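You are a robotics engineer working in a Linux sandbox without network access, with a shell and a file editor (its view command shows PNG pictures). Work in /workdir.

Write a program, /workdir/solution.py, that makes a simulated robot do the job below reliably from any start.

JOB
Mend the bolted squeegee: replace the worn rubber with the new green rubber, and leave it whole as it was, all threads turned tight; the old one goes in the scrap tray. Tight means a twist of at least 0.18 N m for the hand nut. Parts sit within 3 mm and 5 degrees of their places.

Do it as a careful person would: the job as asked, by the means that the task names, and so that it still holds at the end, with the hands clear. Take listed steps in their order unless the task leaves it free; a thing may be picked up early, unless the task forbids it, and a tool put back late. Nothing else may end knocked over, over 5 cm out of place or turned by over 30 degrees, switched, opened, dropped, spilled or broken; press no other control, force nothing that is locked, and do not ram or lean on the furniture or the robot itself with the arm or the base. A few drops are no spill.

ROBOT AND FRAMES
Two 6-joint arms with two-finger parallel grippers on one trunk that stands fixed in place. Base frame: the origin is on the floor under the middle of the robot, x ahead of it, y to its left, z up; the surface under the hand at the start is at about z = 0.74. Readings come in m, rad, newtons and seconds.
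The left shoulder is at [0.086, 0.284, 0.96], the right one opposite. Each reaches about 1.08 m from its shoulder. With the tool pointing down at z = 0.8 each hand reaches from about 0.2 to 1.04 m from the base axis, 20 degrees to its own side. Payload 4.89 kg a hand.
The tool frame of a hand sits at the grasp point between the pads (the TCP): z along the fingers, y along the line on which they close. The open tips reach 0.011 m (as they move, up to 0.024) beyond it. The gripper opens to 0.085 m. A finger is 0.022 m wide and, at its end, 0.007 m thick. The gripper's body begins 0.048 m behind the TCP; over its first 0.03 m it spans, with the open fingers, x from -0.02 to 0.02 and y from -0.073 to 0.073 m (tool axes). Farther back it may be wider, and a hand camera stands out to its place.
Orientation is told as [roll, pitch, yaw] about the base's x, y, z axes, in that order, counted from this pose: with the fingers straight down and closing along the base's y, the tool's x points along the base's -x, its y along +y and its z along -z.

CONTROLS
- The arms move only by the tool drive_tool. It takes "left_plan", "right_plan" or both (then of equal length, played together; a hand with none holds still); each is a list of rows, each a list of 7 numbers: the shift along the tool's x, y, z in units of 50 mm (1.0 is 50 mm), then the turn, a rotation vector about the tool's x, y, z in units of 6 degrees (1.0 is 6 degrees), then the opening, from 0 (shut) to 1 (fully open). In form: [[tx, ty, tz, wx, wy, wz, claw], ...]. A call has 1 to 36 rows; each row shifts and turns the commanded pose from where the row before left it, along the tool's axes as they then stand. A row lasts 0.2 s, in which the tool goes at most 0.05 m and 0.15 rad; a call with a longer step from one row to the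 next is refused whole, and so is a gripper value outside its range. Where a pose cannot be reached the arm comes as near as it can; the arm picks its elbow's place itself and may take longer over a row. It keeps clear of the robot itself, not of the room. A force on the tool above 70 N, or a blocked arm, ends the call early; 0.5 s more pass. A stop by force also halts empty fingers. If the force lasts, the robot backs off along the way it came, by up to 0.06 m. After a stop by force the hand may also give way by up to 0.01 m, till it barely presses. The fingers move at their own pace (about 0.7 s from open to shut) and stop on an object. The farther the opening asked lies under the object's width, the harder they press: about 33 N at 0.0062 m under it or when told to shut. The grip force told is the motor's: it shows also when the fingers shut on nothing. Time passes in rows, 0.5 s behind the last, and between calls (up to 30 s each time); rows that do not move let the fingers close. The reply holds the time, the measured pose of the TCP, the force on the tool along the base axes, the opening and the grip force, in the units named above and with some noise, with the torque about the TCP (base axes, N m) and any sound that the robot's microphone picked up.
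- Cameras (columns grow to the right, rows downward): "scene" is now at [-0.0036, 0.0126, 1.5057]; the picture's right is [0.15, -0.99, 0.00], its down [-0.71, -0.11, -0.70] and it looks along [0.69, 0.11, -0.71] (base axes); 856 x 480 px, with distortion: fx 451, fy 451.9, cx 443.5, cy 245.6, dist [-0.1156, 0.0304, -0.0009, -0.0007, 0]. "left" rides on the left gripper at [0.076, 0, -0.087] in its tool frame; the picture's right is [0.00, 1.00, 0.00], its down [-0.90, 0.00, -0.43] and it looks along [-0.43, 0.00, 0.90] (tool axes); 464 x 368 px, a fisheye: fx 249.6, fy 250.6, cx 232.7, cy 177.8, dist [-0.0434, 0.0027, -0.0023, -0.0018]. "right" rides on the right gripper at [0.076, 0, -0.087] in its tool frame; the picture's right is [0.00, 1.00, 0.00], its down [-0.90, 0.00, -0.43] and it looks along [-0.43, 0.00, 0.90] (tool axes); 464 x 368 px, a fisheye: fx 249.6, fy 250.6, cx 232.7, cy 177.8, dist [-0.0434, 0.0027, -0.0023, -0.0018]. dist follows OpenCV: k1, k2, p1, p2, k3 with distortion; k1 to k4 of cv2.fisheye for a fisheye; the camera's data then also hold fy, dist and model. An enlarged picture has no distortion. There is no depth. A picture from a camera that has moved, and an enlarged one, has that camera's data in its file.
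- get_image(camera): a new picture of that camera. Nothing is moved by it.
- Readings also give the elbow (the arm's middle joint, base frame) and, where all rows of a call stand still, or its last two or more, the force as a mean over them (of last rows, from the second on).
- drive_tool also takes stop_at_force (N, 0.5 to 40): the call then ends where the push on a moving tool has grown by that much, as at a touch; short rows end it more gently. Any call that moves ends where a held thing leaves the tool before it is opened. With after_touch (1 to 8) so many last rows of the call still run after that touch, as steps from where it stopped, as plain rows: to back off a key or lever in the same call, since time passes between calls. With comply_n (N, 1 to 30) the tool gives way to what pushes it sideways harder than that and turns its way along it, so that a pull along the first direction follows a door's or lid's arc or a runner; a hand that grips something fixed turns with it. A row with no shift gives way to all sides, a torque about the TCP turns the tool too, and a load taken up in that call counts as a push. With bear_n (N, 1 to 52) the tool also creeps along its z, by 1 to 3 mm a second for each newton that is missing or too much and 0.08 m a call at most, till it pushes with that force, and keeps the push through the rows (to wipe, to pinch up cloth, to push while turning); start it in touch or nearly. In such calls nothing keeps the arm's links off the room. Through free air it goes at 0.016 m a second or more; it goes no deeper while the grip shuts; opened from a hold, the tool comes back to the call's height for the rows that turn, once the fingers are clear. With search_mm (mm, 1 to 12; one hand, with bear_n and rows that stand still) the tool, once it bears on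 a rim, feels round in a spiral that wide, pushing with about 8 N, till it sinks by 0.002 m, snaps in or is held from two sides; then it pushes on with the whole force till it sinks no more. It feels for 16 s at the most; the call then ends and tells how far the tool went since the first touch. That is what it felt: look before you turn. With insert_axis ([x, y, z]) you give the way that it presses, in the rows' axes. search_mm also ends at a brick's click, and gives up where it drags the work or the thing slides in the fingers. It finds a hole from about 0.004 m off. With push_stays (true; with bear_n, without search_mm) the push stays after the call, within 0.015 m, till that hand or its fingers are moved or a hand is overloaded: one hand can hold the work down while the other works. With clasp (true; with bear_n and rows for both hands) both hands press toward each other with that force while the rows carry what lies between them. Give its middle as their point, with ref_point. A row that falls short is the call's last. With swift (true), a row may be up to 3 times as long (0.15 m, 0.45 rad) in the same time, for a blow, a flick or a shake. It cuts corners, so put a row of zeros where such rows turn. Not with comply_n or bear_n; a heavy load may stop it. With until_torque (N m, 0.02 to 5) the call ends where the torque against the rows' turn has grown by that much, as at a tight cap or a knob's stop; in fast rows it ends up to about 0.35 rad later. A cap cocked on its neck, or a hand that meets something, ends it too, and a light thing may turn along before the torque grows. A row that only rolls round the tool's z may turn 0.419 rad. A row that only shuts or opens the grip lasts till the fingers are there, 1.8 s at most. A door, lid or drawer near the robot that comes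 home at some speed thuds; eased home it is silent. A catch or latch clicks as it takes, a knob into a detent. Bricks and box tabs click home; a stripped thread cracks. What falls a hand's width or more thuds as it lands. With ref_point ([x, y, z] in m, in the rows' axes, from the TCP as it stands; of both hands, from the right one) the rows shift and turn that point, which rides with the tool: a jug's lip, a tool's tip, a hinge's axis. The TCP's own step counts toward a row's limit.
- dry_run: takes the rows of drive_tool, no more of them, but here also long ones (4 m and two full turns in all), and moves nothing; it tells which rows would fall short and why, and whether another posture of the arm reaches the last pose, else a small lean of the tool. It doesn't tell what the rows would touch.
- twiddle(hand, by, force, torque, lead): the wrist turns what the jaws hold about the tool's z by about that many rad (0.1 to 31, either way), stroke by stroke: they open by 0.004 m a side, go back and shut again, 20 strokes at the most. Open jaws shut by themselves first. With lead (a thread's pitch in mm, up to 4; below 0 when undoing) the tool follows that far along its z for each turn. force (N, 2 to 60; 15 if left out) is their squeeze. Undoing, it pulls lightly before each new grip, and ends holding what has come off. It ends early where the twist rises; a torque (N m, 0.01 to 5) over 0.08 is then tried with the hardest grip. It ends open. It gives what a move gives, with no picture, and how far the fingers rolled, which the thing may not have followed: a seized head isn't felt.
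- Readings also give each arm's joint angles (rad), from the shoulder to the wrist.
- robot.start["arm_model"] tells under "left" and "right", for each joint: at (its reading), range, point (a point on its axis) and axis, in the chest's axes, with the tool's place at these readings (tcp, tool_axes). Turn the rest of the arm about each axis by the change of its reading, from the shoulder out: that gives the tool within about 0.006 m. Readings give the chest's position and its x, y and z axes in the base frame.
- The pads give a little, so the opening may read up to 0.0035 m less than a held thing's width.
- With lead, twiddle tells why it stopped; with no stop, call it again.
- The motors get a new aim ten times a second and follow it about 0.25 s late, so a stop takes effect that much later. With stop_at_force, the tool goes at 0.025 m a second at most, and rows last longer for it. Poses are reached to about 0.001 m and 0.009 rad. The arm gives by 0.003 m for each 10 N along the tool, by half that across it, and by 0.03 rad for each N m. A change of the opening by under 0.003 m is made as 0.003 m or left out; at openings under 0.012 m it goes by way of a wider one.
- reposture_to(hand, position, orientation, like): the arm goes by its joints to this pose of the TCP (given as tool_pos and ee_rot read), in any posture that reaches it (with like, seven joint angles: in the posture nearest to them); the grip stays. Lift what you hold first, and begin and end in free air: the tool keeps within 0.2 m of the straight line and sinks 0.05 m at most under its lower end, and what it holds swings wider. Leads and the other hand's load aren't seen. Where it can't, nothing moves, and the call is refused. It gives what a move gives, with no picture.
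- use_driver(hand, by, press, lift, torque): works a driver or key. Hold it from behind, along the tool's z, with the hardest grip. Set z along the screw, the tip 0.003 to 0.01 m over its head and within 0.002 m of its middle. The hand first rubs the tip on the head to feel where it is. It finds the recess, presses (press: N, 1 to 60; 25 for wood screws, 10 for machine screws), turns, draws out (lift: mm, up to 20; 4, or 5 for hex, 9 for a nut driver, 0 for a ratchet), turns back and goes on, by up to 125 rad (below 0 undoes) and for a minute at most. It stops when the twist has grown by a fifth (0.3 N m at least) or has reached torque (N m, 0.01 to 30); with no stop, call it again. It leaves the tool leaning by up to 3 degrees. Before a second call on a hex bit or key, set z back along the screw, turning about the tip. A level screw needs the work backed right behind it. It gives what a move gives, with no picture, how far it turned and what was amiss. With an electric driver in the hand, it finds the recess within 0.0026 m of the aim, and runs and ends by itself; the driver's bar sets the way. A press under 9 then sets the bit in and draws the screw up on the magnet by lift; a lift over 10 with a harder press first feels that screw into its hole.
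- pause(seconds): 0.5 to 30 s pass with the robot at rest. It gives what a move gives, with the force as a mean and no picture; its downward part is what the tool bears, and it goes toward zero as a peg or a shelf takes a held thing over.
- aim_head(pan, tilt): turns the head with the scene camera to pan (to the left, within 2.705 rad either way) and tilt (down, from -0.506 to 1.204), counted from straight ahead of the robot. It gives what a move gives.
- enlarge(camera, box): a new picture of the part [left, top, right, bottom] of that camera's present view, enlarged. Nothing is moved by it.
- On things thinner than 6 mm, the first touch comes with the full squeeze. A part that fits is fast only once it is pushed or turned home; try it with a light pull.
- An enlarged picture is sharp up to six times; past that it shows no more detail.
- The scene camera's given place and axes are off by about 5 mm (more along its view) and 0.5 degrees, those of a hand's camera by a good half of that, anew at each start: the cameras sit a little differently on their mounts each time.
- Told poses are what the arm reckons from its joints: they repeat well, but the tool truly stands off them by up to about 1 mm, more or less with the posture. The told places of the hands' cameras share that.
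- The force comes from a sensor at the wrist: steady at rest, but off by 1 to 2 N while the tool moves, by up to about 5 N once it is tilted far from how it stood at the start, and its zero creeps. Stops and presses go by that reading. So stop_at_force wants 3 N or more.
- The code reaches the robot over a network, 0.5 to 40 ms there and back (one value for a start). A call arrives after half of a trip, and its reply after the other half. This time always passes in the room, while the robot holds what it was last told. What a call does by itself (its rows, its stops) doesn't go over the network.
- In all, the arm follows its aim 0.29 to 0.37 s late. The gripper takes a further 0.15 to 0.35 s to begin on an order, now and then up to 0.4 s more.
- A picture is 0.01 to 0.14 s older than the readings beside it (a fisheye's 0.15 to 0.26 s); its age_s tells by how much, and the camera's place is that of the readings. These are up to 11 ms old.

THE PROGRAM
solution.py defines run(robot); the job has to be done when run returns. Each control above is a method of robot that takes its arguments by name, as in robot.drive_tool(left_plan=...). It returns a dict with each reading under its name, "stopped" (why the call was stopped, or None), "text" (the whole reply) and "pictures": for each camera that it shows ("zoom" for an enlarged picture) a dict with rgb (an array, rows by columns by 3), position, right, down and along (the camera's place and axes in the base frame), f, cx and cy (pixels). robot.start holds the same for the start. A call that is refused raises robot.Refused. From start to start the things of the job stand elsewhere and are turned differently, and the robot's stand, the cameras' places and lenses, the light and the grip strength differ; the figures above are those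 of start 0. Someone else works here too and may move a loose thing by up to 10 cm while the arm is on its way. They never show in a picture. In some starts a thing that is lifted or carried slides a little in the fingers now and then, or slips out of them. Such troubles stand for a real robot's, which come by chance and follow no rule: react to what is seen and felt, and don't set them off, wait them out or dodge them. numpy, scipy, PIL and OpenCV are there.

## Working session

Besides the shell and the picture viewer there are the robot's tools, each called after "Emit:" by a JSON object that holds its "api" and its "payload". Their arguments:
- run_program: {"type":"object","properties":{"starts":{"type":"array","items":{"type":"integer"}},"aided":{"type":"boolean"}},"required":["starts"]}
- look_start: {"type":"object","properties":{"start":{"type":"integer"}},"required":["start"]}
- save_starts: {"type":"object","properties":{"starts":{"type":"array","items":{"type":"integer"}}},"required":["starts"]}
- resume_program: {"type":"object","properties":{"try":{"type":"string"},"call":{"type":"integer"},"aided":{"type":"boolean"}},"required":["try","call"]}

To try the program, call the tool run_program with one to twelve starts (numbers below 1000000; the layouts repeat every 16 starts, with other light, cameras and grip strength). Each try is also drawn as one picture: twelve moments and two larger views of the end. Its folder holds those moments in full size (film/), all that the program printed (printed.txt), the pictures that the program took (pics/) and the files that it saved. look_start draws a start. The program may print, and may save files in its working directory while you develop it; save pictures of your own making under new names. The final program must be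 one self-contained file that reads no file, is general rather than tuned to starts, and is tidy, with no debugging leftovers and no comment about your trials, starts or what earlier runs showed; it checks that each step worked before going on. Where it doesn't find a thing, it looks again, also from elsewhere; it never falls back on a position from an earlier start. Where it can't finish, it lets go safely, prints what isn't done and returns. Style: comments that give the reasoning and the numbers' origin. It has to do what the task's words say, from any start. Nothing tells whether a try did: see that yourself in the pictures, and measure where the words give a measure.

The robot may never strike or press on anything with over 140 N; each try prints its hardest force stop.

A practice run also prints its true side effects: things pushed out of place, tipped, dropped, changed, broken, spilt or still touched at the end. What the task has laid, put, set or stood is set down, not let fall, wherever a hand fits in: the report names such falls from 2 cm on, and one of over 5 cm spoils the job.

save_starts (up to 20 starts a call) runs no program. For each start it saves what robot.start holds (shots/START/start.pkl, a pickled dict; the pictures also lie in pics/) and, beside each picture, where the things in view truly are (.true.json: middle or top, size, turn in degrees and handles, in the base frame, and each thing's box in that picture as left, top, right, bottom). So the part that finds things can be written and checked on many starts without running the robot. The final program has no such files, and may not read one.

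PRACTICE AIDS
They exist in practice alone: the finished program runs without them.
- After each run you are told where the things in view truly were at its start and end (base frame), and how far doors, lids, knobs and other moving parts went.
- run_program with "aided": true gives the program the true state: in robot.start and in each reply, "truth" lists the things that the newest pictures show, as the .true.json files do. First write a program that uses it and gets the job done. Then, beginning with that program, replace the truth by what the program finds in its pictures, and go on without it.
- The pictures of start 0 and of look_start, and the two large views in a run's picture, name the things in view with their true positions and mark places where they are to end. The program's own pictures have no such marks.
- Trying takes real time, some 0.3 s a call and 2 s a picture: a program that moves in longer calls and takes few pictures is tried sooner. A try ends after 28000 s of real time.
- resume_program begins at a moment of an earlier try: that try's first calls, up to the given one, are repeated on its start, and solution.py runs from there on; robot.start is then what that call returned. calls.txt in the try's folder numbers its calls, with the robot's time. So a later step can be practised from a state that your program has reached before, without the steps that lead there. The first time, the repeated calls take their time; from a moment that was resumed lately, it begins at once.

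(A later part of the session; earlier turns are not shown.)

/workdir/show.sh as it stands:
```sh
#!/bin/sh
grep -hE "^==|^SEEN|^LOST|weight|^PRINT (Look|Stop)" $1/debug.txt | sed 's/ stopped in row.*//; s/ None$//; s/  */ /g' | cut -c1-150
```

```bash
cd /workdir && sed -n 1,360p src/e_job.py
```

```text
# ---------------------------------------------------------------------------
# The job
# ---------------------------------------------------------------------------

PITCH = 1 * MM       # of the M6 studs
NUT_OPENING = 0.036  # 5 mm of room on either side of a nut
HALF_TURN = level([0, 0, 0], math.pi)

# How far a fit may move a part: along its x, y, z, and about them.
LYING = np.array([0.01, 0.01, 0, 0, 0, 0.1])
LOOSE = np.array([0.02, 0.02, 0.02, 0.25, 0.25, 0.2])
HELD_STRIP = np.array([0.005, 0.0007, 0.004, 0.005, 0.08, 0.01])
HELD_NUT = np.array([0.003, 0.003, 0, 0, 0, 0.1])
MOUNT = np.array([0.004] * 3 + [0.008] * 3)


class Part:
    def __init__(self, name, shape, seat=(0, 0, 0)):
        self.name, self.shape, self.box = name, shape, shape[0].box
        squeeze = 0.96 if shape is GREEN or shape is WORN else 1  # the grip narrows rubber by 2 mm
        self.held_shape = [prism._replace(points=prism.points * [1, squeeze]) for prism in shape]
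        self.size = self.box[1] - self.box[0]
        self.seat = pose_of(np.multiply(seat, MM))  # its place on the squeegee
        self.pose = None
        self.is_nut = shape is NUT


def lobe_turns(pose):
    """A nut's pose at all its turns: the lobes repeat every 72 degrees."""
    return [pose @ level([0, 0, 0], angle) for angle in np.radians(range(-36, 36, 8))]


def squared(grasp):
    """A strip's pose in the tool frame as the flat pads force it: centred, and parallel to them."""
    along, across = unit(grasp[:3, 0] * [1, 0, 1]), np.array([0, np.sign(grasp[1, 1]), 0])
    return pose_of(grasp[:3, 3] * [1, 0, 1], np.column_stack([along, across, np.cross(along, across)]))


class Job:
    def __init__(self, robot):
        self.robot = robot
        self.left, self.right = Hand(robot, "left"), Hand(robot, "right")
        self.table = 0.74  # as the task gives it, until it is felt
        self.squeegee, self.tray = Part("squeegee", HANDLE), Part("scrap tray", TRAY)
        self.worn, self.green = Part("worn rubber", WORN, (0, -11, 7)), Part("green rubber", GREEN, (0, -11, 7))
        self.bar = Part("clamp bar", BAR, (0, 0, 15))
        self.nuts = [Part(f"hand nut {n + 1}", NUT, (x, 0, 25)) for n, x in enumerate(STUDS)]
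        self.parts = [self.squeegee, self.tray, self.worn, self.green, self.bar, *self.nuts]
        self.stack = [self.worn, self.bar, *self.nuts]  # what sits on the studs
        self.bare = self.places = None                  # map of the bare table

    @property
    def clear(self):
        """A level 5 mm over the highest thing that is passed: a nut on its stud."""
        return self.table + 46 * MM

    def note(self, part, pose):
        part.pose = pose
        if part is self.squeegee:
            for rider in self.stack:
                rider.pose = pose @ rider.seat

    # -- finding things -----------------------------------------------------

    def park(self, hand):
        """Out to the side, where the hand hides nothing from the head camera."""
        hand.travel(pose_of([0.52, 0.52 * hand.sign, self.table + 0.25], DOWN), self.clear)

    def candidates(self, view, part, near, span):
        """Rough poses of a part in a view, best first."""
        view.screens = view.gripper
        poses = [pose for _, pose in find(view, part.shape[0], near, span)]
        if part.is_nut:
            others = [nut.pose[:2, 3] for nut in self.nuts if nut is not part]
            poses = [pose for pose in poses if min(norm(others - pose[:2, 3], axis=1)) > 0.015]
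        if part is self.squeegee:
            # The blue grip looks the same from both sides; the plate lies where the wood is covered.
            plate = np.array([[x, y, 7] for x in range(-100, 101, 10) for y in (-10, 0, 10, 20)]) * MM
            about_grip = level(2 * part.box.mean(axis=0) * [1, 1, 0], math.pi)
            poses = [min((pose, pose @ about_grip),
                         key=lambda p: sample(view.maps["wood"], view.project(carried(p, plate))[None]).mean())
                     for pose in poses]
        elif part.pose is not None:
            poses = [max((pose, pose @ HALF_TURN), key=lambda p: p[:3, 0] @ part.pose[:3, 0]) for pose in poses]
        return poses

    def survey(self, parts, near, span, choice=0):
        """Find parts with the head camera, turning the head for those that it does not see."""
        pan, tilt = self.robot.start["head pan, tilt"]
        missing = list(parts)
        for aside in (0, 0.35, -0.35):
            if aside or self.bare is not None:
                self.robot.aim_head(pan=pan + aside, tilt=tilt)
            view = View(self.robot.get_image(camera="scene")["pictures"]["scene"])
            if self.bare is None:
                wood, _, self.places = view.plan("wood", near, span, 0.01)
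                self.bare = cv2.medianBlur((wood > 0.5).astype(np.uint8), 3)
            for part in list(missing):
                poses = self.candidates(view, part, near, span)
                if poses:
                    self.note(part, poses[choice % len(poses)])
                    missing.remove(part)
            if not missing:
                return
        raise GiveUp("cannot find the " + " or the ".join(part.name for part in missing))

    def measure(self, views, part, guess, freedom, reach=14.0, mount_freedom=np.zeros(6)):
        """Fit a part to views, leaving out what the other parts hide."""
        known = part.pose
        if part is self.squeegee:
            self.note(part, guess)
        for view in views:
            view.screens = view.gripper + [(other.pose, other.box) for other in self.parts
                                           if other is not part and other is not self.tray and other.pose is not None]
        self.note(part, known)
        found = fit(views, part.shape, guess, freedom, reach, mount_freedom)
        if part.is_nut:
            found = fit(views, part.shape, likeliest(views, part.shape, lobe_turns(found.pose)), freedom, 5.0)
        DEBUG(self, views, part, found)
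        return found

    def sunken(self, pose):
        """Whether a pose lies in the table or in the squeegee's plate, which looks much like the bar."""
        x, y, z = carried(inv(self.squeegee.pose), pose[:3, 3])
        low, high = HANDLE[1].box
        return z < (high[2] if low[0] < x < high[0] and low[1] < y < high[1] else 0) - 4 * MM

    def recognise(self, hand, views, part, freedom, reach=14.0):
        """Measure a part where it is thought to be, or else wherever the last view shows it best."""
        def measured(guesses):
            fits = [self.measure(views, part, guess, freedom, reach, MOUNT * (hand.mount_error is None)) for guess in guesses]
            return [found.pose for found in fits if found.share > 0.6 and found.whole and not (freedom[2] and self.sunken(found.pose))]

        poses = measured([part.pose])
        if not poses or freedom[2] and apart(poses[0], part.pose, part.box) > 8 * MM and not part.is_nut:
            # A part that fell may lie on the table, on the rubber or the tray, or on top of the studs.
            for height in (0, 0.015, 0.033) if freedom[2] else (0,):
                near = at_height(part.pose, self.table + height)
                poses += measured([near] * bool(freedom[2]) + self.candidates(views[-1], part, near[:3, 3], 0.16)[:2])
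        if poses:
            self.note(part, likeliest(views, part.shape, poses))
        return bool(poses)

    def search(self, hand, part, attempt, last_seen):
        """A part is not where it was: look from higher up, from the other side, and with the head."""
        print(f"Looking for the {part.name}.")
        near = np.array([*last_seen[:2, 3], self.table])
        if attempt >= 2:
            if not hand.load:
                self.park(hand)
            return self.survey([part], near, 0.25, attempt - 2)
        above = pose_of(near + (0.1 if hand.load else 0.18) * UP, DOWN)
        hand.travel(hand.leaned(hand.with_wrist(above, -1.2 * attempt)), self.clear)
        poses = self.candidates(hand.look(), part, near, 0.2)
        if poses:
            self.note(part, poses[0])

    def sight(self, hand, part, vantage, opening=None):
        """Measure a part that lies level, from the tool pose vantage(), until it is where it was thought."""
        misses, last_seen = 0, part.pose
        for _ in range(8):
            before = part.pose
            hand.travel(vantage(), self.clear, opening)
            view = hand.look()
            if hand.load:
                hand.load.pose = view.tool @ hand.grasp
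            if not self.recognise(hand, [view], part, LYING):
                self.search(hand, part, misses, last_seen)
                misses += 1
            elif apart(before, part.pose, part.box) < 0.012:
                return view
        raise GiveUp(f"cannot make out the {part.name}")

    def over(self, hand, pose, height, spin=0.0, then=None):
        """The tool pose at a height over a part, closing across it: of the two ways round, the
        one that leaves the wrist more room, there and where the part is to go then."""
        grips = [pose_of([0, 0, height], turn((spin + half) * UP) @ DOWN) for half in (0, math.pi)]
        places = [pose] if then is None else [pose, then]
        return pose @ min(grips, key=lambda grip: max(abs(hand.wrist(place @ grip)) for place in places)
                          + 0.2 * abs(hand.wrist(pose @ grip) - hand.wrist(hand.aim)))

    def inspect(self, hand, part, then=None):
        """Measure a loose part's whole pose, however it lies, from across it and from along it."""
        misses, last_seen = 0, part.pose
        for _ in range(8):
            flat, views = level(part.pose[:3, 3], yaw_of(part.pose)), []
            for height, spin in ((0.1, math.pi / 2), (0.075, 0)):
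                hand.travel(hand.leaned(self.over(hand, flat, height, spin, None if spin else then)), self.clear, OPEN)
                views.append(hand.look())
            if not self.recognise(hand, views, part, LOOSE, 14.0 if part.is_nut else 30.0):
                self.search(hand, part, misses, last_seen)
                misses += 1
                continue
            if part is self.green:  # its holes tell which way round it lies
                part.pose = likeliest(views, part.shape, [part.pose, part.pose @ HALF_TURN])
            # The tilt is measured to about a millimetre over the part's width.
            if tilt_of(part.pose) < 2 * MM / part.size[1]:
                part.pose = level(part.pose[:3, 3], yaw_of(part.pose))
                if abs(part.pose[2, 3] - self.table) < 2.5 * MM:  # the table was felt, which is surer
                    part.pose = self.measure(views, part, at_height(part.pose, self.table), LYING, 0).pose
            if apart(flat, level([*part.pose[:2, 3], flat[2, 3]], yaw_of(part.pose)), part.box) < 0.04:
                return views
        raise GiveUp(f"cannot make out the {part.name}")

    def feel_table(self):
        """Touch the bare table with shut fingers: all heights count from there."""
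        hand = self.left
        spot = self.free_spot(self.nuts[0], self.squeegee.pose[:3, 3], [hand])
        hand.travel(pose_of(spot[:3, 3] + 0.055 * UP, DOWN), self.clear, 0.0)
        if not hand.move(at_height(hand.aim, self.table - 0.005), 1.7 * MM, stop_at_force=3):
            raise GiveUp("cannot feel the table")
        self.table = hand.pose[2, 3] - finger_reach(0)
        LOG("table", self.table, hand.force)
        for part in (self.squeegee, self.tray):
            self.note(part, at_height(part.pose, self.table))

    def calibrate(self, hand, part):
        """Learn how the camera really sits on the hand (it is told to about 3 mm only).

        Seen with the wrist turned four ways, a part that lies still agrees with itself
        only for the right mounting."""
        for _ in range(3):
            self.sight(hand, part, lambda: hand.leaned(self.over(hand, part.pose, 0.12)), OPEN)
            middle, views, mounts = carried(part.pose, part.box.mean(axis=0) * [0, 0.5, 0]), [], []
            first = (hand.wrist(hand.aim) + 0.9 * math.pi) % (math.pi / 2) - 0.9 * math.pi
            for quarter in range(4):
                for height, aside in ((0.105, 0.02), (0.075, -0.02))[::1 if quarter % 2 else -1]:
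                    tool = hand.with_wrist(pose_of(middle + height * UP, DOWN), min(first + quarter * math.pi / 2, WRIST_RANGE))
                    hand.move(hand.leaned(nudged(tool, [0, aside, 0, 0, 0, 0])), 0.03, rest=3)
                    views.append(hand.look())
                    mounts.append(inv(hand.pose) @ views[-1].told)
            found = self.measure(views, part, part.pose, LYING, 20.0, MOUNT)
            if found.share > 0.7:
                hand.mount_error = found.mount if hand.mount_error is None else hand.mount_error @ found.mount
                hand.mount = pose_of(np.mean(mounts, axis=0)[:3, 3], Rotation.from_matrix(np.array(mounts)[:, :3, :3]).mean().as_matrix())
                LOG("mount", hand.mount[:3, 3] * 1000, hand.mount_error[:3, 3] * 1000, np.degrees(turn_of(hand.mount_error[:3, :3])))
                return self.note(part, found.pose)
        raise GiveUp(f"the {hand.side} camera's pictures do not agree")

    def free_spot(self, part, near, hands):
        """The bare place nearest to a point where a part can lie, lengthwise along y, with room for the fingers."""
        free = self.bare.copy()
        for other in self.parts:
            if other is not part and other.pose is not None:
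                grow = [0.03, 0.055, 0] if other is self.green and other not in self.stack else [0.012, 0.012, 0]
                for prism in other.shape:
                    if prism.box is not None:
                        outline = carried(other.pose, corners(prism.box + np.outer([-1, 1], grow)))
                        cells = np.round((outline - self.places[0, 0])[:, :2] / 0.01).astype(np.int32)
                        cv2.fillConvexPoly(free, cv2.convexHull(cells), 0)
        room = [int((part.size[0] + 0.06) / 0.02) * 2 + 1, int((part.size[1] + 0.08) / 0.02) * 2 + 1]
        spots = self.places[cv2.erode(free, np.ones(room), borderValue=0) > 0]
        for spot in spots[np.argsort(norm(spots - near, axis=1))]:
            if spot[0] < self.squeegee.pose[0, 3] + 0.03 and all(hand.reaches(pose_of(spot + [0.03, 0, 0.15], DOWN)) for hand in hands):
                return level([*spot[:2], self.table], -math.pi / 2)
        raise GiveUp(f"no room on the table for the {part.name}")

    # -- taking and setting down ----------------------------------------------

    def tcp_height(self, part):
        """The TCP's height over a part's underside when the tips hold it just clear of what it lies on."""
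        return finger_reach(part.size[1]) + (3.5 if part.is_nut else 1.5) * MM

    def over_stud(self, nut, height):
        """The tool over a stud, turned so that the camera has the blue grip in full view beneath it."""
        hand = self.left
        tool = self.squeegee.pose @ nut.seat @ pose_of([0, 0, height], turn(-math.pi / 2 * UP) @ DOWN)
        return hand.with_wrist(tool, np.clip(hand.wrist(tool), -WRIST_RANGE, WRIST_RANGE))

    def locate(self, hand, part, then=None):
        if part in self.stack:
            self.sight(hand, self.squeegee, lambda: hand.leaned(self.over(hand, part.pose, 0.075)), part.size[1] + 0.012)
        else:
            self.inspect(hand, part, then)

    def pick(self, hand, part, then, attempt):
        """Take a part that has just been measured by its sides, and lift it clear.

        Where the fingers found no room before, a nut is taken from another direction, and a strip
        midway between two holes."""
        height, opening, along = self.tcp_height(part), part.size[1] + 0.012, 0.0
        if part.is_nut:
            tool = pose_of(part.pose[:3, 3] + height * UP, DOWN)
            # Leaning to reach it, the jaws stay level only with the wrist at zero.
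            wrist = hand.wrist(hand.aim) if hand.reaches(shifted(tool, 0.04 * UP)) else 0.0
            tool = hand.with_wrist(tool, wrist - math.copysign(0.6 * (attempt % 5), wrist))
        else:
            along = (0.0, 0.037, -0.037)[attempt % 4]
            tool = self.over(hand, part.pose @ pose_of([along, 0, 0]), height, then=then)
        askew = along or tilt_of(part.pose) > 0.06
        tool = hand.leaned(tool, 0.04)
        start = nudged(tool, [0, 0, -0.035, 0, 0, 0])
        if norm(start[:2, 3] - hand.aim[:2, 3]) > 0.01 or abs(hand.wrist(start) - hand.wrist(hand.aim)) > 0.2:
            hand.travel(start, self.clear, opening)
        else:
            hand.move(start, 0.01, opening, rest=2)
        idle = hand.force[2]
        hand.move(tool, 4 * MM, stop_at_force=5)
        if norm(hand.pose[:3, 3] - tool[:3, 3]) > 4 * MM:
            raise Lost(f"the fingers met something beside the {part.name}")
        hand.grip(0.0)
        if abs(hand.gap - part.size[1] + 1 * MM) > 4 * MM:
            raise Lost(f"the fingers did not close on the {part.name}")
        self.hold(hand, part)
        if part.is_nut:  # its height is known only while it stands on the table
            self.check_grasp(hand, hand.look())
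        self.lift(hand)
        LOG("  weight", part.name, round(idle - hand.force[2], 2), "gap", hand.gap, "along", along)
        if not part.is_nut:
            self.check_grasp(hand, hand.look())
        if askew:
            self.put_aside(hand)
            raise Lost(f"the {part.name} was laid flat, to be taken squarely")

    def drag(self, hand, part, attempt):
        """Slide a strip that leaves the fingers no room along its length, with shut fingers pressed
        on its top: first away from the squeegee's middle, and if that does nothing, the other way."""
        way = part.pose[:3, 0] * math.copysign(0.045, part.pose[:3, 0] @ (part.pose - self.squeegee.pose)[:3, 3])
        tool = hand.leaned(self.over(hand, part.pose, part.size[2] + finger_reach(0)))
        hand.travel(shifted(tool, 0.015 * UP), self.clear, 0.0)
        hand.move(shifted(tool, -8 * MM * UP), 1.5 * MM, stop_at_force=4)
        hand.move(shifted(hand.aim, -2.5 * MM * UP), 3 * MM)  # about 8 N, by the arm's give
        hand.move(shifted(hand.aim, way if attempt % 8 == 3 else -way), 4 * MM, stop_at_force=15)
        raise Lost(f"the {part.name} was slid along, to make room for the fingers")

    def hold(self, hand, part):
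        """Note that the fingers have shut on a part, which centres it between them."""
        grasp = inv(hand.pose) @ part.pose
        hand.load, hand.grasp = part, shifted(grasp, [0, -grasp[1, 3], 0]) if part.is_nut else squared(grasp)
        if part in self.stack:
            self.stack.remove(part)

    def lift(self, hand):
        """Slowly and straight up, levelling the part, so that it comes off the studs without catching."""
        held = hand.aim @ hand.grasp
        tool = level([*held[:2, 3], max(held[2, 3], self.clear)], yaw_of(held)) @ inv(hand.grasp)
        hand.move(hand.leaned(tool, 0), 3 * MM, rest=2)

    def check_grasp(self, hand, view):
        """Measure how the held part sits in the fingers now.  Tells whether that was clear."""
        part, shape = hand.load, hand.load.held_shape
        part.pose = view.tool @ hand.grasp
        view.screens = view.gripper
        if part.is_nut:
            freedom, guesses = HELD_NUT, lobe_turns(fit([view], shape, part.pose, HELD_NUT, 8.0).pose)
        else:
            # A held strip's ends are out of the picture.  Its sides give its distance to about 2 %;
            # its holes tell that better, and they alone tell how far along it is held.
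            taken = view.tool @ squared(hand.grasp)
            sides = fit([view], shape[:1], taken, HELD_STRIP, 12.0).pose
            distances = [taken] + [shifted(sides, share * (sides[:3, 3] - view.pose[:3, 3])) for share in np.arange(-0.03, 0.031, 0.01)]
            freedom, guesses = HELD_STRIP, [pose @ pose_of([along * MM, 0, 0]) for pose in distances for along in np.arange(-15, 15.1, 0.75)]
        found = fit([view], shape, likeliest([view], shape if part.is_nut else shape[1:], guesses), freedom, 0)
        DEBUG(self, [view], part, found, held=inv(view.tool) @ found.pose, was=hand.grasp)
        if found.share > 0.5:
            part.pose, hand.grasp = found.pose, inv(view.tool) @ found.pose
        return found.share > 0.5

    def let_go(self, hand):
        """Open round the part, and draw the fingers straight back from it."""
```

```bash
cd /workdir && sed -n 360,720p src/e_job.py
```

```text
        """Open round the part, and draw the fingers straight back from it."""
        part, hand.load = hand.load, None
        if part:
            part.pose = hand.pose @ hand.grasp
        hand.grip(min(OPEN, (part.size[1] if part else hand.gap) + 0.01))
        hand.move(nudged(hand.aim, [0, 0, -0.03, 0, 0, 0]), 6 * MM)

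    def set_down(self, hand, floor):
        """Lower the held part until it touches, and let go if that is at the level expected."""
        drop = hand.aim[2, 3] - hand.overhang(hand.aim) - floor
        if drop > 0.015 and hand.move(shifted(hand.aim, (0.012 - drop) * UP), 5 * MM, stop_at_force=3):
            return False
        hand.move(at_height(hand.aim, floor + hand.overhang(hand.aim) - 8 * MM), 1.5 * MM, stop_at_force=3)
        self.let_go(hand)
        return True

    def put_aside(self, hand, near=None, hands=None):
        """Lay the held part on the bare table."""
        part = hand.load
        self.lift(hand)
        for _ in range(3):
            spot = self.free_spot(part, (hand.pose[:3, 3] if near is None else near) * [1, 1, 0] + self.table * UP, hands or [hand])
            if part.is_nut:
                spot = level(spot[:3, 3], yaw_of(hand.aim @ hand.grasp))
            else:
                spot = min((spot, spot @ HALF_TURN), key=lambda p: abs(hand.wrist(p @ inv(hand.grasp)) - hand.wrist(hand.aim)))
            hand.travel(at_height(spot, self.clear - 6 * MM) @ inv(hand.grasp), self.clear)
            if self.set_down(hand, self.table):
                part.pose = level([*part.pose[:2, 3], self.table], yaw_of(part.pose))
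                return
            self.bare[norm(self.places - spot[:3, 3], axis=-1) < 0.06] = 0
        raise GiveUp(f"no room on the table for the {part.name}")

    def recover(self, hand, trouble):
        """After a mishap: note where the part fell, open the fingers and lift them off."""
        print(f"Once more: {trouble}.")
        LOG("LOST", trouble, hand.reply["clock"], hand.pose[:3, 3], (hand.reply["stopped"] or "")[:60])
        if hand.load:
            fallen = hand.pose @ hand.grasp
            hand.load.pose, hand.load = level([*fallen[:2, 3], self.table + 0.015], yaw_of(fallen)), None
        elif hand.gap > 6 * MM:
            hand.grip(min(OPEN, hand.gap + 0.01))
        hand.move(hand.leaned(shifted(hand.aim, 0.03 * UP), 0), 0.01)

    def bring(self, hand, part, put, arrived=None, then=None):
        """Take a part and put() it somewhere, till arrived() says so; if it is lost, find it and begin again."""
        attempt, balked_at = 0, None
        for _ in range(24):
            try:
                if hand.load is not part:
                    self.locate(hand, part, then)
                    if arrived and arrived():
                        return
                    again = balked_at is not None and norm(balked_at - part.pose[:3, 3]) < 0.015
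                    attempt, balked_at = attempt + 1 if again else 0, part.pose[:3, 3]
                    if attempt % 4 == 3 and not part.is_nut:
                        self.drag(hand, part, attempt)
                    self.pick(hand, part, then, attempt)
                    balked_at = None
                put()
                if not arrived:
                    return
            except Lost as trouble:
                if hand.load:
                    balked_at = None
                self.recover(hand, trouble)
        raise GiveUp(f"cannot get the {part.name} to its place")

    # -- onto the studs -------------------------------------------------------

    def line_up(self, part, taken):
        """Measure the held part and the squeegee in one picture, which cancels most of the camera's
        errors.  Gives the reading of the tool's pose with the part's holes right on the studs' tops."""
        hand = self.left

        def tool_at(height):
            place = self.squeegee.pose @ at_height(part.seat, height)
            if part.is_nut:
                place = level(place[:3, 3], yaw_of(self.over_stud(part, 0) @ hand.grasp))
            return place @ inv(hand.grasp)

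        for _ in range(3):
            view = self.sight(hand, self.squeegee, lambda: tool_at(STUD_TOP + 0.012))
            clear = self.check_grasp(hand, view)
            # One picture does not tell a nut that slid up from one that slid sideways.
            slid = part.is_nut and norm((hand.grasp - taken)[:3, 3]) > 1.2 * MM
            if slid or not clear or tilt_of(hand.grasp) > 0.15:
                self.put_aside(hand)
                raise Lost(f"the {part.name} has shifted in the fingers")
            if apart(view.tool @ hand.grasp, tool_at(STUD_TOP + 0.012) @ hand.grasp, part.box) < 3 * MM:
                break
        return hand.pose @ inv(view.tool) @ tool_at(STUD_TOP)

    def lower_onto_studs(self, part, depth):
        """Lower the held part till its underside is so far under the studs' tops.  Gives the tool's
        height at which it would touch them.

        The holes are 1.2 mm wider than the studs, about one step of the arm's joints.  A part that
        sits on the studs is lifted and tried again, on a spiral out to 2 mm."""
        hand, taken = self.left, self.left.grasp
        for attempt in range(18):
            if attempt % 6 == 0:
                goal = self.line_up(part, taken)
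            radius, angle = 0.5 * MM * math.sqrt(max(0, attempt - 1)), 2.4 * attempt  # the golden angle spreads them evenly
            hand.home_in(shifted(goal, [radius * math.cos(angle), radius * math.sin(angle), 3 * MM]), part.size[0] / 3)
            hand.move(shifted(hand.aim, (goal[2, 3] - depth - hand.pose[2, 3]) * UP), 1.2 * MM, stop_at_force=3.5)
            LOG("  sunk", attempt, round((goal[2, 3] - hand.pose[2, 3]) * 1000, 1), (hand.pose[:2, 3] - goal[:2, 3]) @ self.squeegee.pose[:2, :2] * 1000,
                round(math.degrees(wrap(yaw_of(hand.pose) - yaw_of(goal))), 2), hand.force, bool(hand.reply["stopped"]))
            if goal[2, 3] - hand.pose[2, 3] > 3.5 * MM:
                return goal[2, 3]
            hand.move(at_height(hand.aim, goal[2, 3] + (0.012 if attempt % 6 == 5 else 3 * MM)), 3 * MM)
        self.put_aside(hand)
        raise Lost(f"the {part.name} does not go onto the studs")

    def fit_strip(self, part):
        """Put the rubber or the bar onto the studs, and see that it lies flat in its place."""
        hand = self.left

        def put():
            on_top = self.lower_onto_studs(part, 7 * MM)
            hand.move(at_height(hand.aim, on_top - STUD_TOP + part.seat[2, 3] - 4 * MM), 2 * MM, stop_at_force=5)
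            LOG("  seated", (on_top - hand.pose[2, 3]) * 1000, hand.force, bool(hand.reply["stopped"]))
            self.let_go(hand)

        def seated():
            if norm(part.pose[:2, 3] - self.squeegee.pose[:2, 3]) > 0.04:
                return False
            self.sight(hand, self.squeegee, lambda: self.over(hand, self.squeegee.pose @ part.seat, 0.075))
            seat = self.squeegee.pose @ part.seat
            ways = [part.pose] if part is self.green else [part.pose, part.pose @ HALF_TURN]
            LOG("  off seat", min(apart(pose, seat, part.box) for pose in ways) * 1000)
            return min(apart(pose, seat, part.box) for pose in ways) < 3 * MM

        self.bring(hand, part, put, seated, self.squeegee.pose)
        self.stack.append(part)
        self.note(self.squeegee, self.squeegee.pose)

    # -- the nuts -------------------------------------------------------------

    def regrip(self, nut, raised, wrist):
        """Open, turn the wrist back, centre on the stud anew and shut.  Gives the
        upward force and the twist that the sensor reads with open fingers."""
        hand = self.left
        hand.load = None
        back = hand.roll(hand.wrist(hand.aim) - wrist, 0.41, NUT_OPENING)
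        hand.drive([(hand.aim, NUT_OPENING)] + back + back[-1:] * 3)
        idle = hand.force[2], hand.twist
        view = hand.look()
        found = self.measure([view], self.squeegee, self.squeegee.pose, LYING)
        if found.share > 0.6:
            self.note(self.squeegee, found.pose)
        miss = carried(self.squeegee.pose @ nut.seat, (raised + self.tcp_height(nut)) * UP) - view.tool[:3, 3]
        LOG("  regrip", np.round(miss * 1000, 1), round(math.degrees(yaw_of(self.squeegee.pose)), 1), idle)
        steps = [(shifted(hand.aim, miss), NUT_OPENING)] if norm(miss) > 1.2 * MM else []
        hand.drive(steps + [(steps[0][0] if steps else hand.aim, 0.0)] * 2)
        if abs(hand.gap - nut.size[1] + 1.5 * MM) > 4 * MM:
            raise Lost(f"the fingers did not close on {nut.name}")
        return idle

    def pressed_turn(self, angle, pace, press, **stops):
        """Turn the held nut while pushing the squeegee onto the table, so that it does not turn along."""
        hand = self.left
        down = nudged(hand.aim, [0, 0, press, 0, 0, 0])
        hand.drive([(down, 0.0)] * 2)
        before = hand.wrist(hand.pose)
        stopped = hand.drive(hand.roll(angle, pace, 0.0, PITCH), **stops)
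        LOG("  turn", round(before - hand.wrist(hand.pose), 2), hand.force, hand.reply["left_torque"], (hand.reply["stopped"] or "")[:70])
        return stopped, (before - hand.wrist(hand.pose)) / (2 * math.pi)

    def straddle(self, nut):
        """Lower the open fingers round a nut on its stud."""
        hand = self.left
        self.sight(hand, self.squeegee, lambda: self.over_stud(nut, 0.055), 0.045)
        tool = hand.with_wrist(self.over_stud(nut, self.tcp_height(nut)), hand.wrist(hand.aim))
        hand.move(shifted(tool, 0.022 * UP), 0.01, NUT_OPENING)
        if hand.move(tool, 4 * MM, stop_at_force=5):
            raise Lost(f"the fingers met something beside {nut.name}")

    def unscrew(self, nut):
        """Turn the nut between the fingers off its stud; ends holding it."""
        hand, turns = self.left, 0.0
        while turns < 14:
            idle, _ = self.regrip(nut, min(turns, 6) * PITCH, -WRIST_RANGE)
            if turns == 0:
                turns -= self.pressed_turn(-1.2, 0.15, 4.5 * MM)[1]
                hand.drive([(nudged(hand.aim, [0, 0, -4.5 * MM, 0, 0, 0]), 0.0)])
            angle = WRIST_RANGE - hand.wrist(hand.aim)
            hand.drive(hand.roll(-angle, 0.41, 0.0, PITCH))
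            turns += angle / (2 * math.pi)
            # The stud's thread stands 6 mm into the nut.  A nut that still holds lifts
            # the squeegee with it: about 5 N, against 0.1 N for the nut alone.
            if turns > 5.6:
                rest = hand.aim
                hand.move(shifted(rest, 3 * MM * UP), 3 * MM, rest=4)
                LOG("  pull", turns, hand.force[2] - idle)
                if idle - hand.force[2] < 2:
                    nut.pose = at_height(nut.pose, hand.pose[2, 3] - self.tcp_height(nut))
                    self.hold(hand, nut)
                    return
                hand.move(rest, 3 * MM)
        raise GiveUp(f"{nut.name} does not come off")

    def take_off_nut(self, nut):
        hand = self.left
        for _ in range(4):
            try:
                self.straddle(nut)
                self.unscrew(nut)
                return self.bring(hand, nut, lambda: self.put_aside(hand))
            except Lost as trouble:
                self.recover(hand, trouble)
        raise GiveUp(f"cannot get hold of {nut.name}")

    def wrench(self, nut):
        """Turn a nut that has met the bar on in small steps, reading the twist at rest after each.
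        Tells whether it got tight.

        The aim is 0.3 N m: well over the 0.18 asked, and under the 0.5 at which the pads slip.
        From 0.2 on the twist rises steeply, so a nut that takes 0.3 rad more is left at that."""
        hand = self.left
        _, idle = self.regrip(nut, 0.0, WRIST_RANGE)
        hand.drive([(nudged(hand.aim, [0, 0, 5.5 * MM, 0, 0, 0]), 0.0)] * 2)
        twists = [0.0]
        while len(twists) < 30 and twists[-1] < 0.3 and sum(twist > 0.2 for twist in twists) < 6:
            hand.drive(hand.roll(0.05 if twists[-1] > 0.12 else 0.08, 0.1, 0.0) * 2)
            twists.append(hand.twist - idle)
        LOG("  wrench", np.array(twists), hand.force)
        hand.grip(NUT_OPENING)
        hand.move(nudged(hand.aim, [0, 0, -5.5 * MM, 0, 0, 0]), 3 * MM)
        return max(twists) > 0.22

    def tighten(self, nut):
        """Run down the nut between the fingers and turn it tight.  Tells whether it got tight."""
        turns = 0.0
        while turns < 10:
            self.regrip(nut, max(0.0, 6 - turns) * PITCH, WRIST_RANGE)
            # It meets the bar after about 6 turns; slower rows there stop the wrist sooner.
            met, turned = self.pressed_turn(2 * WRIST_RANGE, 0.3 if turns < 5 else 0.09, 4 * MM, until_torque=0.12)
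            if met and self.wrench(nut):
                return True
            turns += max(turned, 0.3)
        return False

    def is_down(self, nut):
        """Whether the picture shows a nut right down on the bar."""
        hand = self.left
        view = self.sight(hand, self.squeegee, lambda: self.over_stud(nut, 0.055), 0.045)
        view.screens = view.gripper
        seen = likeliest([view], nut.shape, [shifted(pose, up * MM * UP) for up in range(-1, 8) for pose in lobe_turns(nut.pose)])
        LOG("  nut up by", (seen[2, 3] - nut.pose[2, 3]) * 1000, agreement([view], nut.shape, seen))
        return seen[2, 3] - nut.pose[2, 3] < 2.5 * MM

    def screw_on(self, nut):
        """Set the held nut on its stud and tighten it; if it does not run down, take it off again."""
        hand = self.left
        self.lower_onto_studs(nut, 8 * MM)
        hand.load = None
        self.stack.append(nut)
        try:
            tight = self.tighten(nut)
        except Lost:
            self.stack.remove(nut)
            raise
        self.let_go(hand)
        if not (tight and self.is_down(nut)):
            self.take_off_nut(nut)
            raise Lost(f"{nut.name} did not take the thread")

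    # -- the tray -------------------------------------------------------------

    def scrap_worn_rubber(self):
        """The left hand lays it where both hands reach; the right one takes it on to the tray."""
        left, hand, worn, tray = self.left, self.right, self.worn, self.tray
        between = np.array([self.squeegee.pose[0, 3] - 0.1, self.squeegee.pose[1, 3] - 0.2, 0])
        self.bring(left, worn, lambda: self.put_aside(left, between, [left, hand]))
        self.park(left)
        self.calibrate(hand, worn)

        def above(along=0.0, nearer=0.0):
            place = shifted(tray.pose, -nearer * np.sign(tray.pose[0, 1]) * tray.pose[:3, 1])
            tool = min((place @ way @ inv(hand.grasp) for way in (np.eye(4), HALF_TURN)),
                       key=lambda p: abs(hand.wrist(p) - hand.wrist(hand.aim)))
            tool = at_height(nudged(tool, [along, 0, 0, 0, 0, 0]), self.clear + 0.02)
            tool = hand.leaned(tool, 0.025, tray.pose[:3, 0])
            return at_height(tool, self.clear - 4 * MM + hand.overhang(tool))

        def put():
            # From beside it the rubber does not hide the tray, and from 50 mm along its end is in view.
            self.sight(hand, tray, lambda: above(0.05, 0.085))
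            hand.travel(above(), self.clear)
            if not self.set_down(hand, self.table + 4 * MM):
                self.put_aside(hand)

        def in_tray():
            if norm(worn.pose[:2, 3] - tray.pose[:2, 3]) > 0.12:
                return False
            self.sight(hand, tray, lambda: hand.leaned(nudged(self.over(hand, tray.pose, 0.1), [0.04, 0, 0, 0, 0, 0])))
            outline = carried(inv(tray.pose) @ worn.pose, corners(worn.box))
            LOG("  in tray", np.abs(outline).max(axis=0) * 1000)
            return np.all(np.abs(outline) < tray.box[1] - [0, 0, 8 * MM])

        self.bring(hand, worn, put, in_tray)
        self.park(hand)

    # -- all of it ------------------------------------------------------------

    def get_ready(self):
        for hand in (self.right, self.left):
            self.park(hand)
        self.survey([self.squeegee, self.green, self.tray], np.array([0.75, 0.1, self.table]), 0.6)
        self.feel_table()
        self.calibrate(self.left, self.squeegee)

    def withdraw(self):
        """Set down whatever is still held, and take the hands away."""
        for hand in (self.left, self.right):
            try:
                hand.aim = hand.pose
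                try:
                    if hand.load:
                        self.put_aside(hand)
                except (GiveUp, Lost):
                    if hand.load:
                        self.set_down(hand, self.table)
                self.let_go(hand)
                self.park(hand)
            except (GiveUp, Lost, self.robot.Refused) as trouble:
                print(f"The {hand.side} hand stays where it is: {trouble}.")

    def steps(self):
        left, bar = self.left, self.bar
        return [("look round", self.get_ready),
                *[(f"take off {nut.name}", lambda nut=nut: self.take_off_nut(nut)) for nut in self.nuts],
                ("take off the clamp bar", lambda: self.bring(left, bar, lambda: self.put_aside(left, left.pose[:3, 3] + [-0.1, 0.2, 0]))),
                ("put the worn rubber in the scrap tray", self.scrap_worn_rubber),
                ("put on the green rubber", lambda: self.fit_strip(self.green)),
                ("put on the clamp bar", lambda: self.fit_strip(bar)),
                *[(f"put on and tighten {nut.name}", lambda nut=nut: self.bring(left, nut, lambda: self.screw_on(nut))) for nut in self.nuts],
                ("take the hands away", lambda: self.park(left))]


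def run(robot):
    job = Job(robot)
    steps = job.steps()
    for number, (name, step) in enumerate(steps):
        LOG(f"== {name}", job.left.reply["clock"])
        try:
            step()
        except (GiveUp, Lost, robot.Refused) as trouble:
            print(f"Stopped: {trouble}.")
            print("Not done: " + "; ".join(name for name, _ in steps[number:]) + ".")
            job.withdraw()
            return
    print("The squeegee is mended.")
```

```bash
cd /workdir && ls runs | tail -30; ./show.sh runs/025_start5 | tail -22; grep -n mount runs/025_start5/debug.txt; ls runs/025_start5 | head -20; ls runs/025_start5/pics | tail -8; tail -30 runs/025_start5/debug.txt | cut -c1-170
```

```text
022_start2
022_start3
022_start5
022_start7
022_start8
023_start0
023_start1
023_start10
023_start12
023_start13
023_start14
023_start15
023_start2
023_start3
023_start5
023_start7
023_start8
024_start10
025_start0
025_start1
025_start10
025_start12
025_start13
025_start14
025_start15
025_start2
025_start3
025_start5
025_start7
025_start8
 weight worn rubber 1.41 gap 0.0481 along 0.0
SEEN worn rubber rel [256. 173. 0.] 44 pitch 0 roll 0 | off [-2. 0.9 0.4] true tilt 0 fit 75
 weight worn rubber 1.18 gap 0.0477 along 0.0
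LOST INJ worn rubber 632.8 [ 0.75 -0.17 0.81] 
SEEN worn rubber rel [229. 330. 0.] 45 pitch 0 roll 0 | off [-2.7 1.3 0.4] true tilt 0 fit 89
LOST the fingers met something beside the worn rubber 655.1 [ 0.75 -0.17 0.79]
SEEN worn rubber rel [229. 330. 0.] 45 pitch 0 roll 0 | off [-2.7 1.1 0.4] true tilt 0 fit 92
LOST the fingers met something beside the worn rubber 677.1 [ 0.75 -0.21 0.79]
SEEN worn rubber rel [229. 330. 0.] 45 pitch 0 roll 0 | off [-2.8 1.3 0.4] true tilt 0 fit 95
LOST the fingers met something beside the worn rubber 699.1 [ 0.75 -0.14 0.79]
SEEN worn rubber rel [229. 330. 0.] 45 pitch 0 roll 0 | off [-2.6 1.4 0.4] true tilt 0 fit 98
LOST the worn rubber was slid along, to make room for the fingers 727.6 [ 0.75 -0.22 0.77] 
PRINT Looking for the worn rubber.
PRINT Looking for the worn rubber.
PRINT Looking for the worn rubber.
PRINT Looking for the worn rubber.
PRINT Looking for the worn rubber.
PRINT Looking for the worn rubber.
PRINT Looking for the worn rubber.
PRINT Looking for the worn rubber.
SEEN worn rubber rel [243. 359. 0.] 44 pitch 0 roll 0 | off [-11.9 -11.6 0.4] true tilt 0 fit 169
PRINT Stopped: cannot make out the worn rubber.
6:mount [ 76.35  -0.01 -86.94] [-1.02  2.84  1.12] [-0.13  0.04 -0.51]
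127:mount [ 76.32   0.03 -86.47] [-1.42 -1.44 -3.53] [-0.2   0.2   0.12]
calls.txt
debug.txt
film
film.png
fit001.jpg
fit002.jpg
fit003.jpg
fit004.jpg
fit005.jpg
fit006.jpg
fit007.jpg
fit008.jpg
fit009.jpg
fit010.jpg
fit011.jpg
fit012.jpg
fit013.jpg
fit014.jpg
fit015.jpg
fit016.jpg
524_scene.json
524_scene.png
527_right.json
527_right.png
530_right.json
530_right.png
535_scene.json
535_scene.png
  fit146 worn rubber n2 share 0.02  [ 757.87 -243.65  730.93] yaw -94.97 tilt 7.0
  fit147 worn rubber n2 share 0.51  [ 759.27 -216.63  737.11] yaw -94.86 tilt 13.0
  fit148 worn rubber n2 share 0.57  [ 758.4  -217.1   737.95] yaw -94.07 tilt 7.1
  fit149 worn rubber n2 share 0.19  [ 755.28 -263.69  746.03] yaw -95.87 tilt 24.4
  fit150 worn rubber n2 share 0.23  [ 754.31 -215.94  768.2 ] yaw -91.86 tilt 29.0
  fit151 worn rubber n2 share 0.48  [ 759.17 -216.17  737.64] yaw -94.95 tilt 16.5
PRINT Looking for the worn rubber.
  fit152 worn rubber n2 share 0.39  [ 758.59 -215.8   738.3 ] yaw -92.43 tilt 18.5
  fit153 worn rubber n2 share 0.39  [ 758.59 -215.8   738.3 ] yaw -92.43 tilt 18.5
  fit154 worn rubber n2 share 0.53  [ 758.31 -215.81  739.07] yaw -94.18 tilt 1.9
  fit155 worn rubber n2 share 0.12  [ 759.98 -237.34  723.76] yaw -94.06 tilt 15.6
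  fit156 worn rubber n2 share 0.43  [ 759.05 -215.06  737.36] yaw -93.98 tilt 21.5
  fit157 worn rubber n2 share 0.43  [ 758.86 -215.03  737.55] yaw -93.97 tilt 21.7
  fit158 worn rubber n2 share 0.10  [ 755.37 -265.98  746.07] yaw -94.70 tilt 31.2
  fit159 worn rubber n2 share 0.15  [ 751.77 -193.66  772.88] yaw -89.41 tilt 41.5
  fit160 worn rubber n2 share 0.40  [ 759.21 -213.64  740.39] yaw -93.27 tilt 23.3
PRINT Looking for the worn rubber.
  fit161 worn rubber n2 share 0.56  [ 757.79 -216.04  739.08] yaw -94.50 tilt 5.9
  fit162 worn rubber n2 share 0.56  [ 757.79 -216.04  739.08] yaw -94.50 tilt 5.9
  fit163 worn rubber n2 share 0.49  [ 758.76 -216.52  739.07] yaw -94.98 tilt 5.0
  fit164 worn rubber n2 share 0.08  [ 760.26 -240.18  726.08] yaw -93.37 tilt 28.9
  fit165 worn rubber n2 share 0.52  [ 759.46 -216.61  737.3 ] yaw -95.05 tilt 12.7
  fit166 worn rubber n2 share 0.50  [ 759.3  -216.88  737.52] yaw -95.11 tilt 9.0
  fit167 worn rubber n2 share 0.02  [ 755.51 -265.13  741.84] yaw -94.95 tilt 16.3
  fit168 worn rubber n2 share 0.17  [ 753.67 -215.39  765.59] yaw -92.54 tilt 27.3
  fit169 worn rubber n2 share 0.47  [ 758.64 -215.01  738.21] yaw -93.94 tilt 23.5
PRINT Looking for the worn rubber.
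SEEN worn rubber rel [243. 359.   0.] 44 pitch 0 roll 0 | off [-11.9 -11.6   0.4] true tilt 0 fit 169
PRINT Stopped: cannot make out the worn rubber.
PRINT Not done: put the worn rubber in the scrap tray; put on the green rubber; put on the clamp bar; put on and tighten hand nut 1; put on and tighten hand nut 2; put on
```

```bash
cd /workdir && cat mont.py; ./show.sh runs/025_start10 | tail -22; grep -n -i "stop" runs/025_start10/calls.txt | tail -10 | cut -c1-250; tail -5 runs/025_start10/calls.txt | cut -c1-250
```

```text
import sys,cv2,numpy as np,os
out=sys.argv[1]; cols=int(sys.argv[2]); W=int(sys.argv[3]); fs=sys.argv[4:]
ims=[]
for f in fs:
    im=cv2.imread(f); h=int(im.shape[0]*W/im.shape[1]); im=cv2.resize(im,(W,h),interpolation=cv2.INTER_AREA if W<im.shape[1] else cv2.INTER_CUBIC)
    lab=os.path.basename(f)[:-4]
    if 'runs/' in f: lab=f.split('runs/')[1].split('/')[0]+' '+lab
    cv2.putText(im,lab,(4,14),0,0.45,(0,255,255),1); ims.append(im)
H=max(i.shape[0] for i in ims)
ims=[np.pad(i,((0,H-i.shape[0]),(0,0),(0,0))) for i in ims]
while len(ims)%cols: ims.append(np.zeros_like(ims[0]))
cv2.imwrite(out,np.vstack([np.hstack(ims[i:i+cols]) for i in range(0,len(ims),cols)]))
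 weight green rubber 2.02 gap 0.0481 along 0.0
LOST INJ green rubber 729.8 [0.76 0.25 0.81] 
SEEN green rubber rel [-185. 27. 14.] -3 pitch 8 roll 0 | off [0.6 1.3 0.4] true tilt 7 fit 90
 weight green rubber 1.19 gap 0.0481 along 0.0
LOST INJ green rubber 760.7 [0.76 0.45 0.8 ] 
SEEN green rubber rel [-347. 50. 0.] -8 pitch 0 roll 0 | off [0.8 0.9 0.1] true tilt 0 fit 102
 weight green rubber 1.87 gap 0.0481 along 0.0
SEEN green rubber rel [ 0. -11. 6.] 0 pitch 0 roll 0 | off [1.1 0.7 0.9] true tilt 0 fit 106
== put on the clamp bar 818.5
SEEN clamp bar rel [-217. -95. 0.] -8 pitch 0 roll 0 | off [0.5 1.3 0.1] true tilt 0 fit 109
 weight clamp bar 1.87 gap 0.0241 along 0.0
LOST INJ clamp bar 845.2 [0.76 0.1 0.81] 
SEEN clamp bar rel [ 0. 0. 15.] 0 pitch 0 roll 0 | off [1.3 1.8 0.5] true tilt 0 fit 111
== put on and tighten hand nut 1 859.3
SEEN hand nut 1 rel [-162. 11. 0.] 3 pitch 0 roll 0 | off [0.6 1.7 0.3] true tilt 0 fit 114
 weight hand nut 1 0.88 gap 0.0255 along 0.0
LOST INJ hand nut 1 886.5 [0.74 0.17 0.82] 
PRINT Looking for the hand nut 1.
PRINT Looking for the hand nut 1.
PRINT Looking for the hand nut 1.
SEEN hand nut 1 rel [-53. 28. 0.] -98 pitch 0 roll 0 | off [-126.2 -54.2 0.3] true tilt 0 fit 133
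PRINT Stopped: cannot find the hand nut 1.
510 944.9 s drive_tool
511 945.8 s drive_tool
512 947.7 s drive_tool
513 948.6 s drive_tool
514 949.9 s drive_tool
```

```bash
cd /workdir && python mont.py tmp/m.png 1 1400 runs/025_start5/fit098.jpg runs/025_start5/fit163.jpg; for s in 7 8 12 14; do echo S$s; ./show.sh runs/025_start$s | grep -v "Looking" | tail -5; grep mount runs/025_start$s/debug.txt | tail -1; done; tail -25 runs/025_start10/debug.txt | cut -c1-150; cat runs/025_start10/printed.txt | tail; sed -n '485,514p' runs/025_start10/calls.txt
```

```text
S7
SEEN worn rubber rel [454. 253. 0.] 25 pitch 0 roll 0 | off [-0.5 1. -0.3] true tilt 0 fit 100
 weight worn rubber 2.0 gap 0.0477 along 0.037
LOST INJ worn rubber 788.5 [ 0.89 -0.45 0.81] 
SEEN worn rubber rel [446. 256. 0.] 17 pitch 0 roll 0 | off [-16. -3.2 -0.3] true tilt 0 fit 173
PRINT Stopped: cannot make out the worn rubber.
mount [ 76.27   0.   -86.53] [-2.41  0.64 -0.58] [ 0.11  0.29 -0.13]
S8
SEEN worn rubber rel [ 349. -261. 0.] -27 pitch 0 roll 0 | off [-0.8 0.2 -0.3] true tilt 0 fit 110
 weight worn rubber 1.03 gap 0.048 along 0.0
LOST INJ worn rubber 884.2 [ 0.89 -0.12 0.81] 
SEEN worn rubber rel [ 296. -124. 0.] -46 pitch 0 roll 0 | off [-20.9 -0. -0.3] true tilt 0 fit 183
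PRINT Stopped: cannot make out the worn rubber.
mount [ 76.33  -0.04 -86.62] [ 1.25 -2.    0.98] [ 0.01 -0.08 -0.06]
S12
SEEN worn rubber rel [ 222. -420. 0.] -53 pitch 0 roll 0 | off [-1.5 0.9 -0.2] true tilt 0 fit 115
 weight worn rubber 1.64 gap 0.0476 along 0.0
LOST INJ worn rubber 854.9 [ 0.81 -0.19 0.81] 
SEEN worn rubber rel [ 198. -276. 0.] -59 pitch 0 roll 0 | off [-24.8 4. -0.2] true tilt 0 fit 188
PRINT Stopped: cannot make out the worn rubber.
mount [ 76.3   -0.11 -86.55] [ 3.28 -2.55  3.23] [-0.22 -0.06  0.13]
S14
LOST the fingers met something beside the worn rubber 877.7 [ 0.75 -0.15 0.79]
SEEN worn rubber rel [ 376. -161. 0.] -12 pitch 0 roll 0 | off [-1.3 -1.3 -0.2] true tilt 0 fit 153
LOST the worn rubber was slid along, to make room for the fingers 900.9 [ 0.74 -0.23 0.77] 
SEEN worn rubber rel [ 415. -161. 0.] -15 pitch 0 roll 0 | off [-8.5 -2.1 -0.2] true tilt 0 fit 225
PRINT Stopped: cannot make out the worn rubber.
mount [ 76.3    0.08 -86.64] [-0.21  0.49 -2.86] [-0.22  0.1  -0.24]
LOST INJ hand nut 1 886.5 [0.74 0.17 0.82] 
  fit116 hand nut 1 n2 share 0.00 NOEND [743.81 169.71 754.49] yaw 172.79 tilt 13.5
  fit117 hand nut 1 n2 share 0.00 NOEND [744.65 172.18 739.92] yaw 157.37 tilt 0.0
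  fit118 hand nut 1 n2 share 0.00 NOEND [743.81 169.71 754.49] yaw 172.79 tilt 13.5
  fit119 hand nut 1 n2 share 0.23  [729.82 172.49 785.18] yaw 142.67 tilt 48.8
PRINT Looking for the hand nut 1.
  fit120 hand nut 1 n2 share 0.00 NOEND [739.48 175.51 743.78] yaw -142.92 tilt 5.7
  fit121 hand nut 1 n2 share 0.00 NOEND [739.48 175.51 743.78] yaw -142.92 tilt 5.7
  fit122 hand nut 1 n2 share 0.14  [765.24 199.43 744.27] yaw 150.44 tilt 16.9
  fit123 hand nut 1 n2 share 0.00 NOEND [756.34 148.13 767.5 ] yaw 127.65 tilt 61.3
  fit124 hand nut 1 n2 share 0.16  [765.78 206.73 736.23] yaw 175.95 tilt 40.6
  fit125 hand nut 1 n2 share 0.00 NOEND [774.03 143.32 767.74] yaw 149.96 tilt 12.8
  fit126 hand nut 1 n2 share 0.40  [743.16 191.78 771.89] yaw 160.11 tilt 36.8
PRINT Looking for the hand nut 1.
  fit127 hand nut 1 n2 share 0.00 NOEND [762.05 159.01 751.54] yaw -173.60 tilt 8.5
  fit128 hand nut 1 n2 share 0.00 NOEND [762.05 159.01 751.54] yaw -173.60 tilt 8.5
  fit129 hand nut 1 n2 share 0.20  [767.85 197.86 740.76] yaw 134.52 tilt 12.1
  fit130 hand nut 1 n2 share 0.00 NOEND [756.54 148.34 767.05] yaw 127.29 tilt 61.1
  fit131 hand nut 1 n2 share 0.04  [766.89 203.59 728.92] yaw -152.79 tilt 22.6
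  fit132 hand nut 1 n2 share 0.00 NOEND [780.14 141.54 772.53] yaw 151.86 tilt 15.3
  fit133 hand nut 1 n2 share 0.45  [742.12 193.58 773.2 ] yaw 170.28 tilt 39.1
PRINT Looking for the hand nut 1.
SEEN hand nut 1 rel [-53.  28.   0.] -98 pitch 0 roll 0 | off [-126.2  -54.2    0.3] true tilt 0 fit 133
PRINT Stopped: cannot find the hand nut 1.
PRINT Not done: put on and tighten hand nut 1; put on and tighten hand nut 2; put on and tighten hand nut 3; take the hands away.
Stopped: cannot find the hand nut 1.
Not done: put on and tighten hand nut 1; put on and tighten hand nut 2; put on and tighten hand nut 3; take the hands away.
485 911.3 s drive_tool
486 912.6 s drive_tool
487 912.6 s get_image
488 915.7 s drive_tool
489 918.6 s drive_tool
490 919.9 s drive_tool
491 919.9 s get_image
492 921.4 s drive_tool
493 922.7 s drive_tool
494 922.7 s get_image
495 926.1 s drive_tool
496 927.4 s drive_tool
497 927.4 s get_image
498 931.4 s drive_tool
499 934.5 s drive_tool
500 935.8 s drive_tool
501 936.9 s aim_head
502 936.9 s get_image
503 938.3 s aim_head
504 938.3 s get_image
505 939.9 s aim_head
506 940.0 s get_image
507 941.0 s drive_tool
508 942.7 s drive_tool
509 943.6 s drive_tool
510 944.9 s drive_tool
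511 945.8 s drive_tool
512 947.7 s drive_tool
513 948.6 s drive_tool
514 949.9 s drive_tool
```

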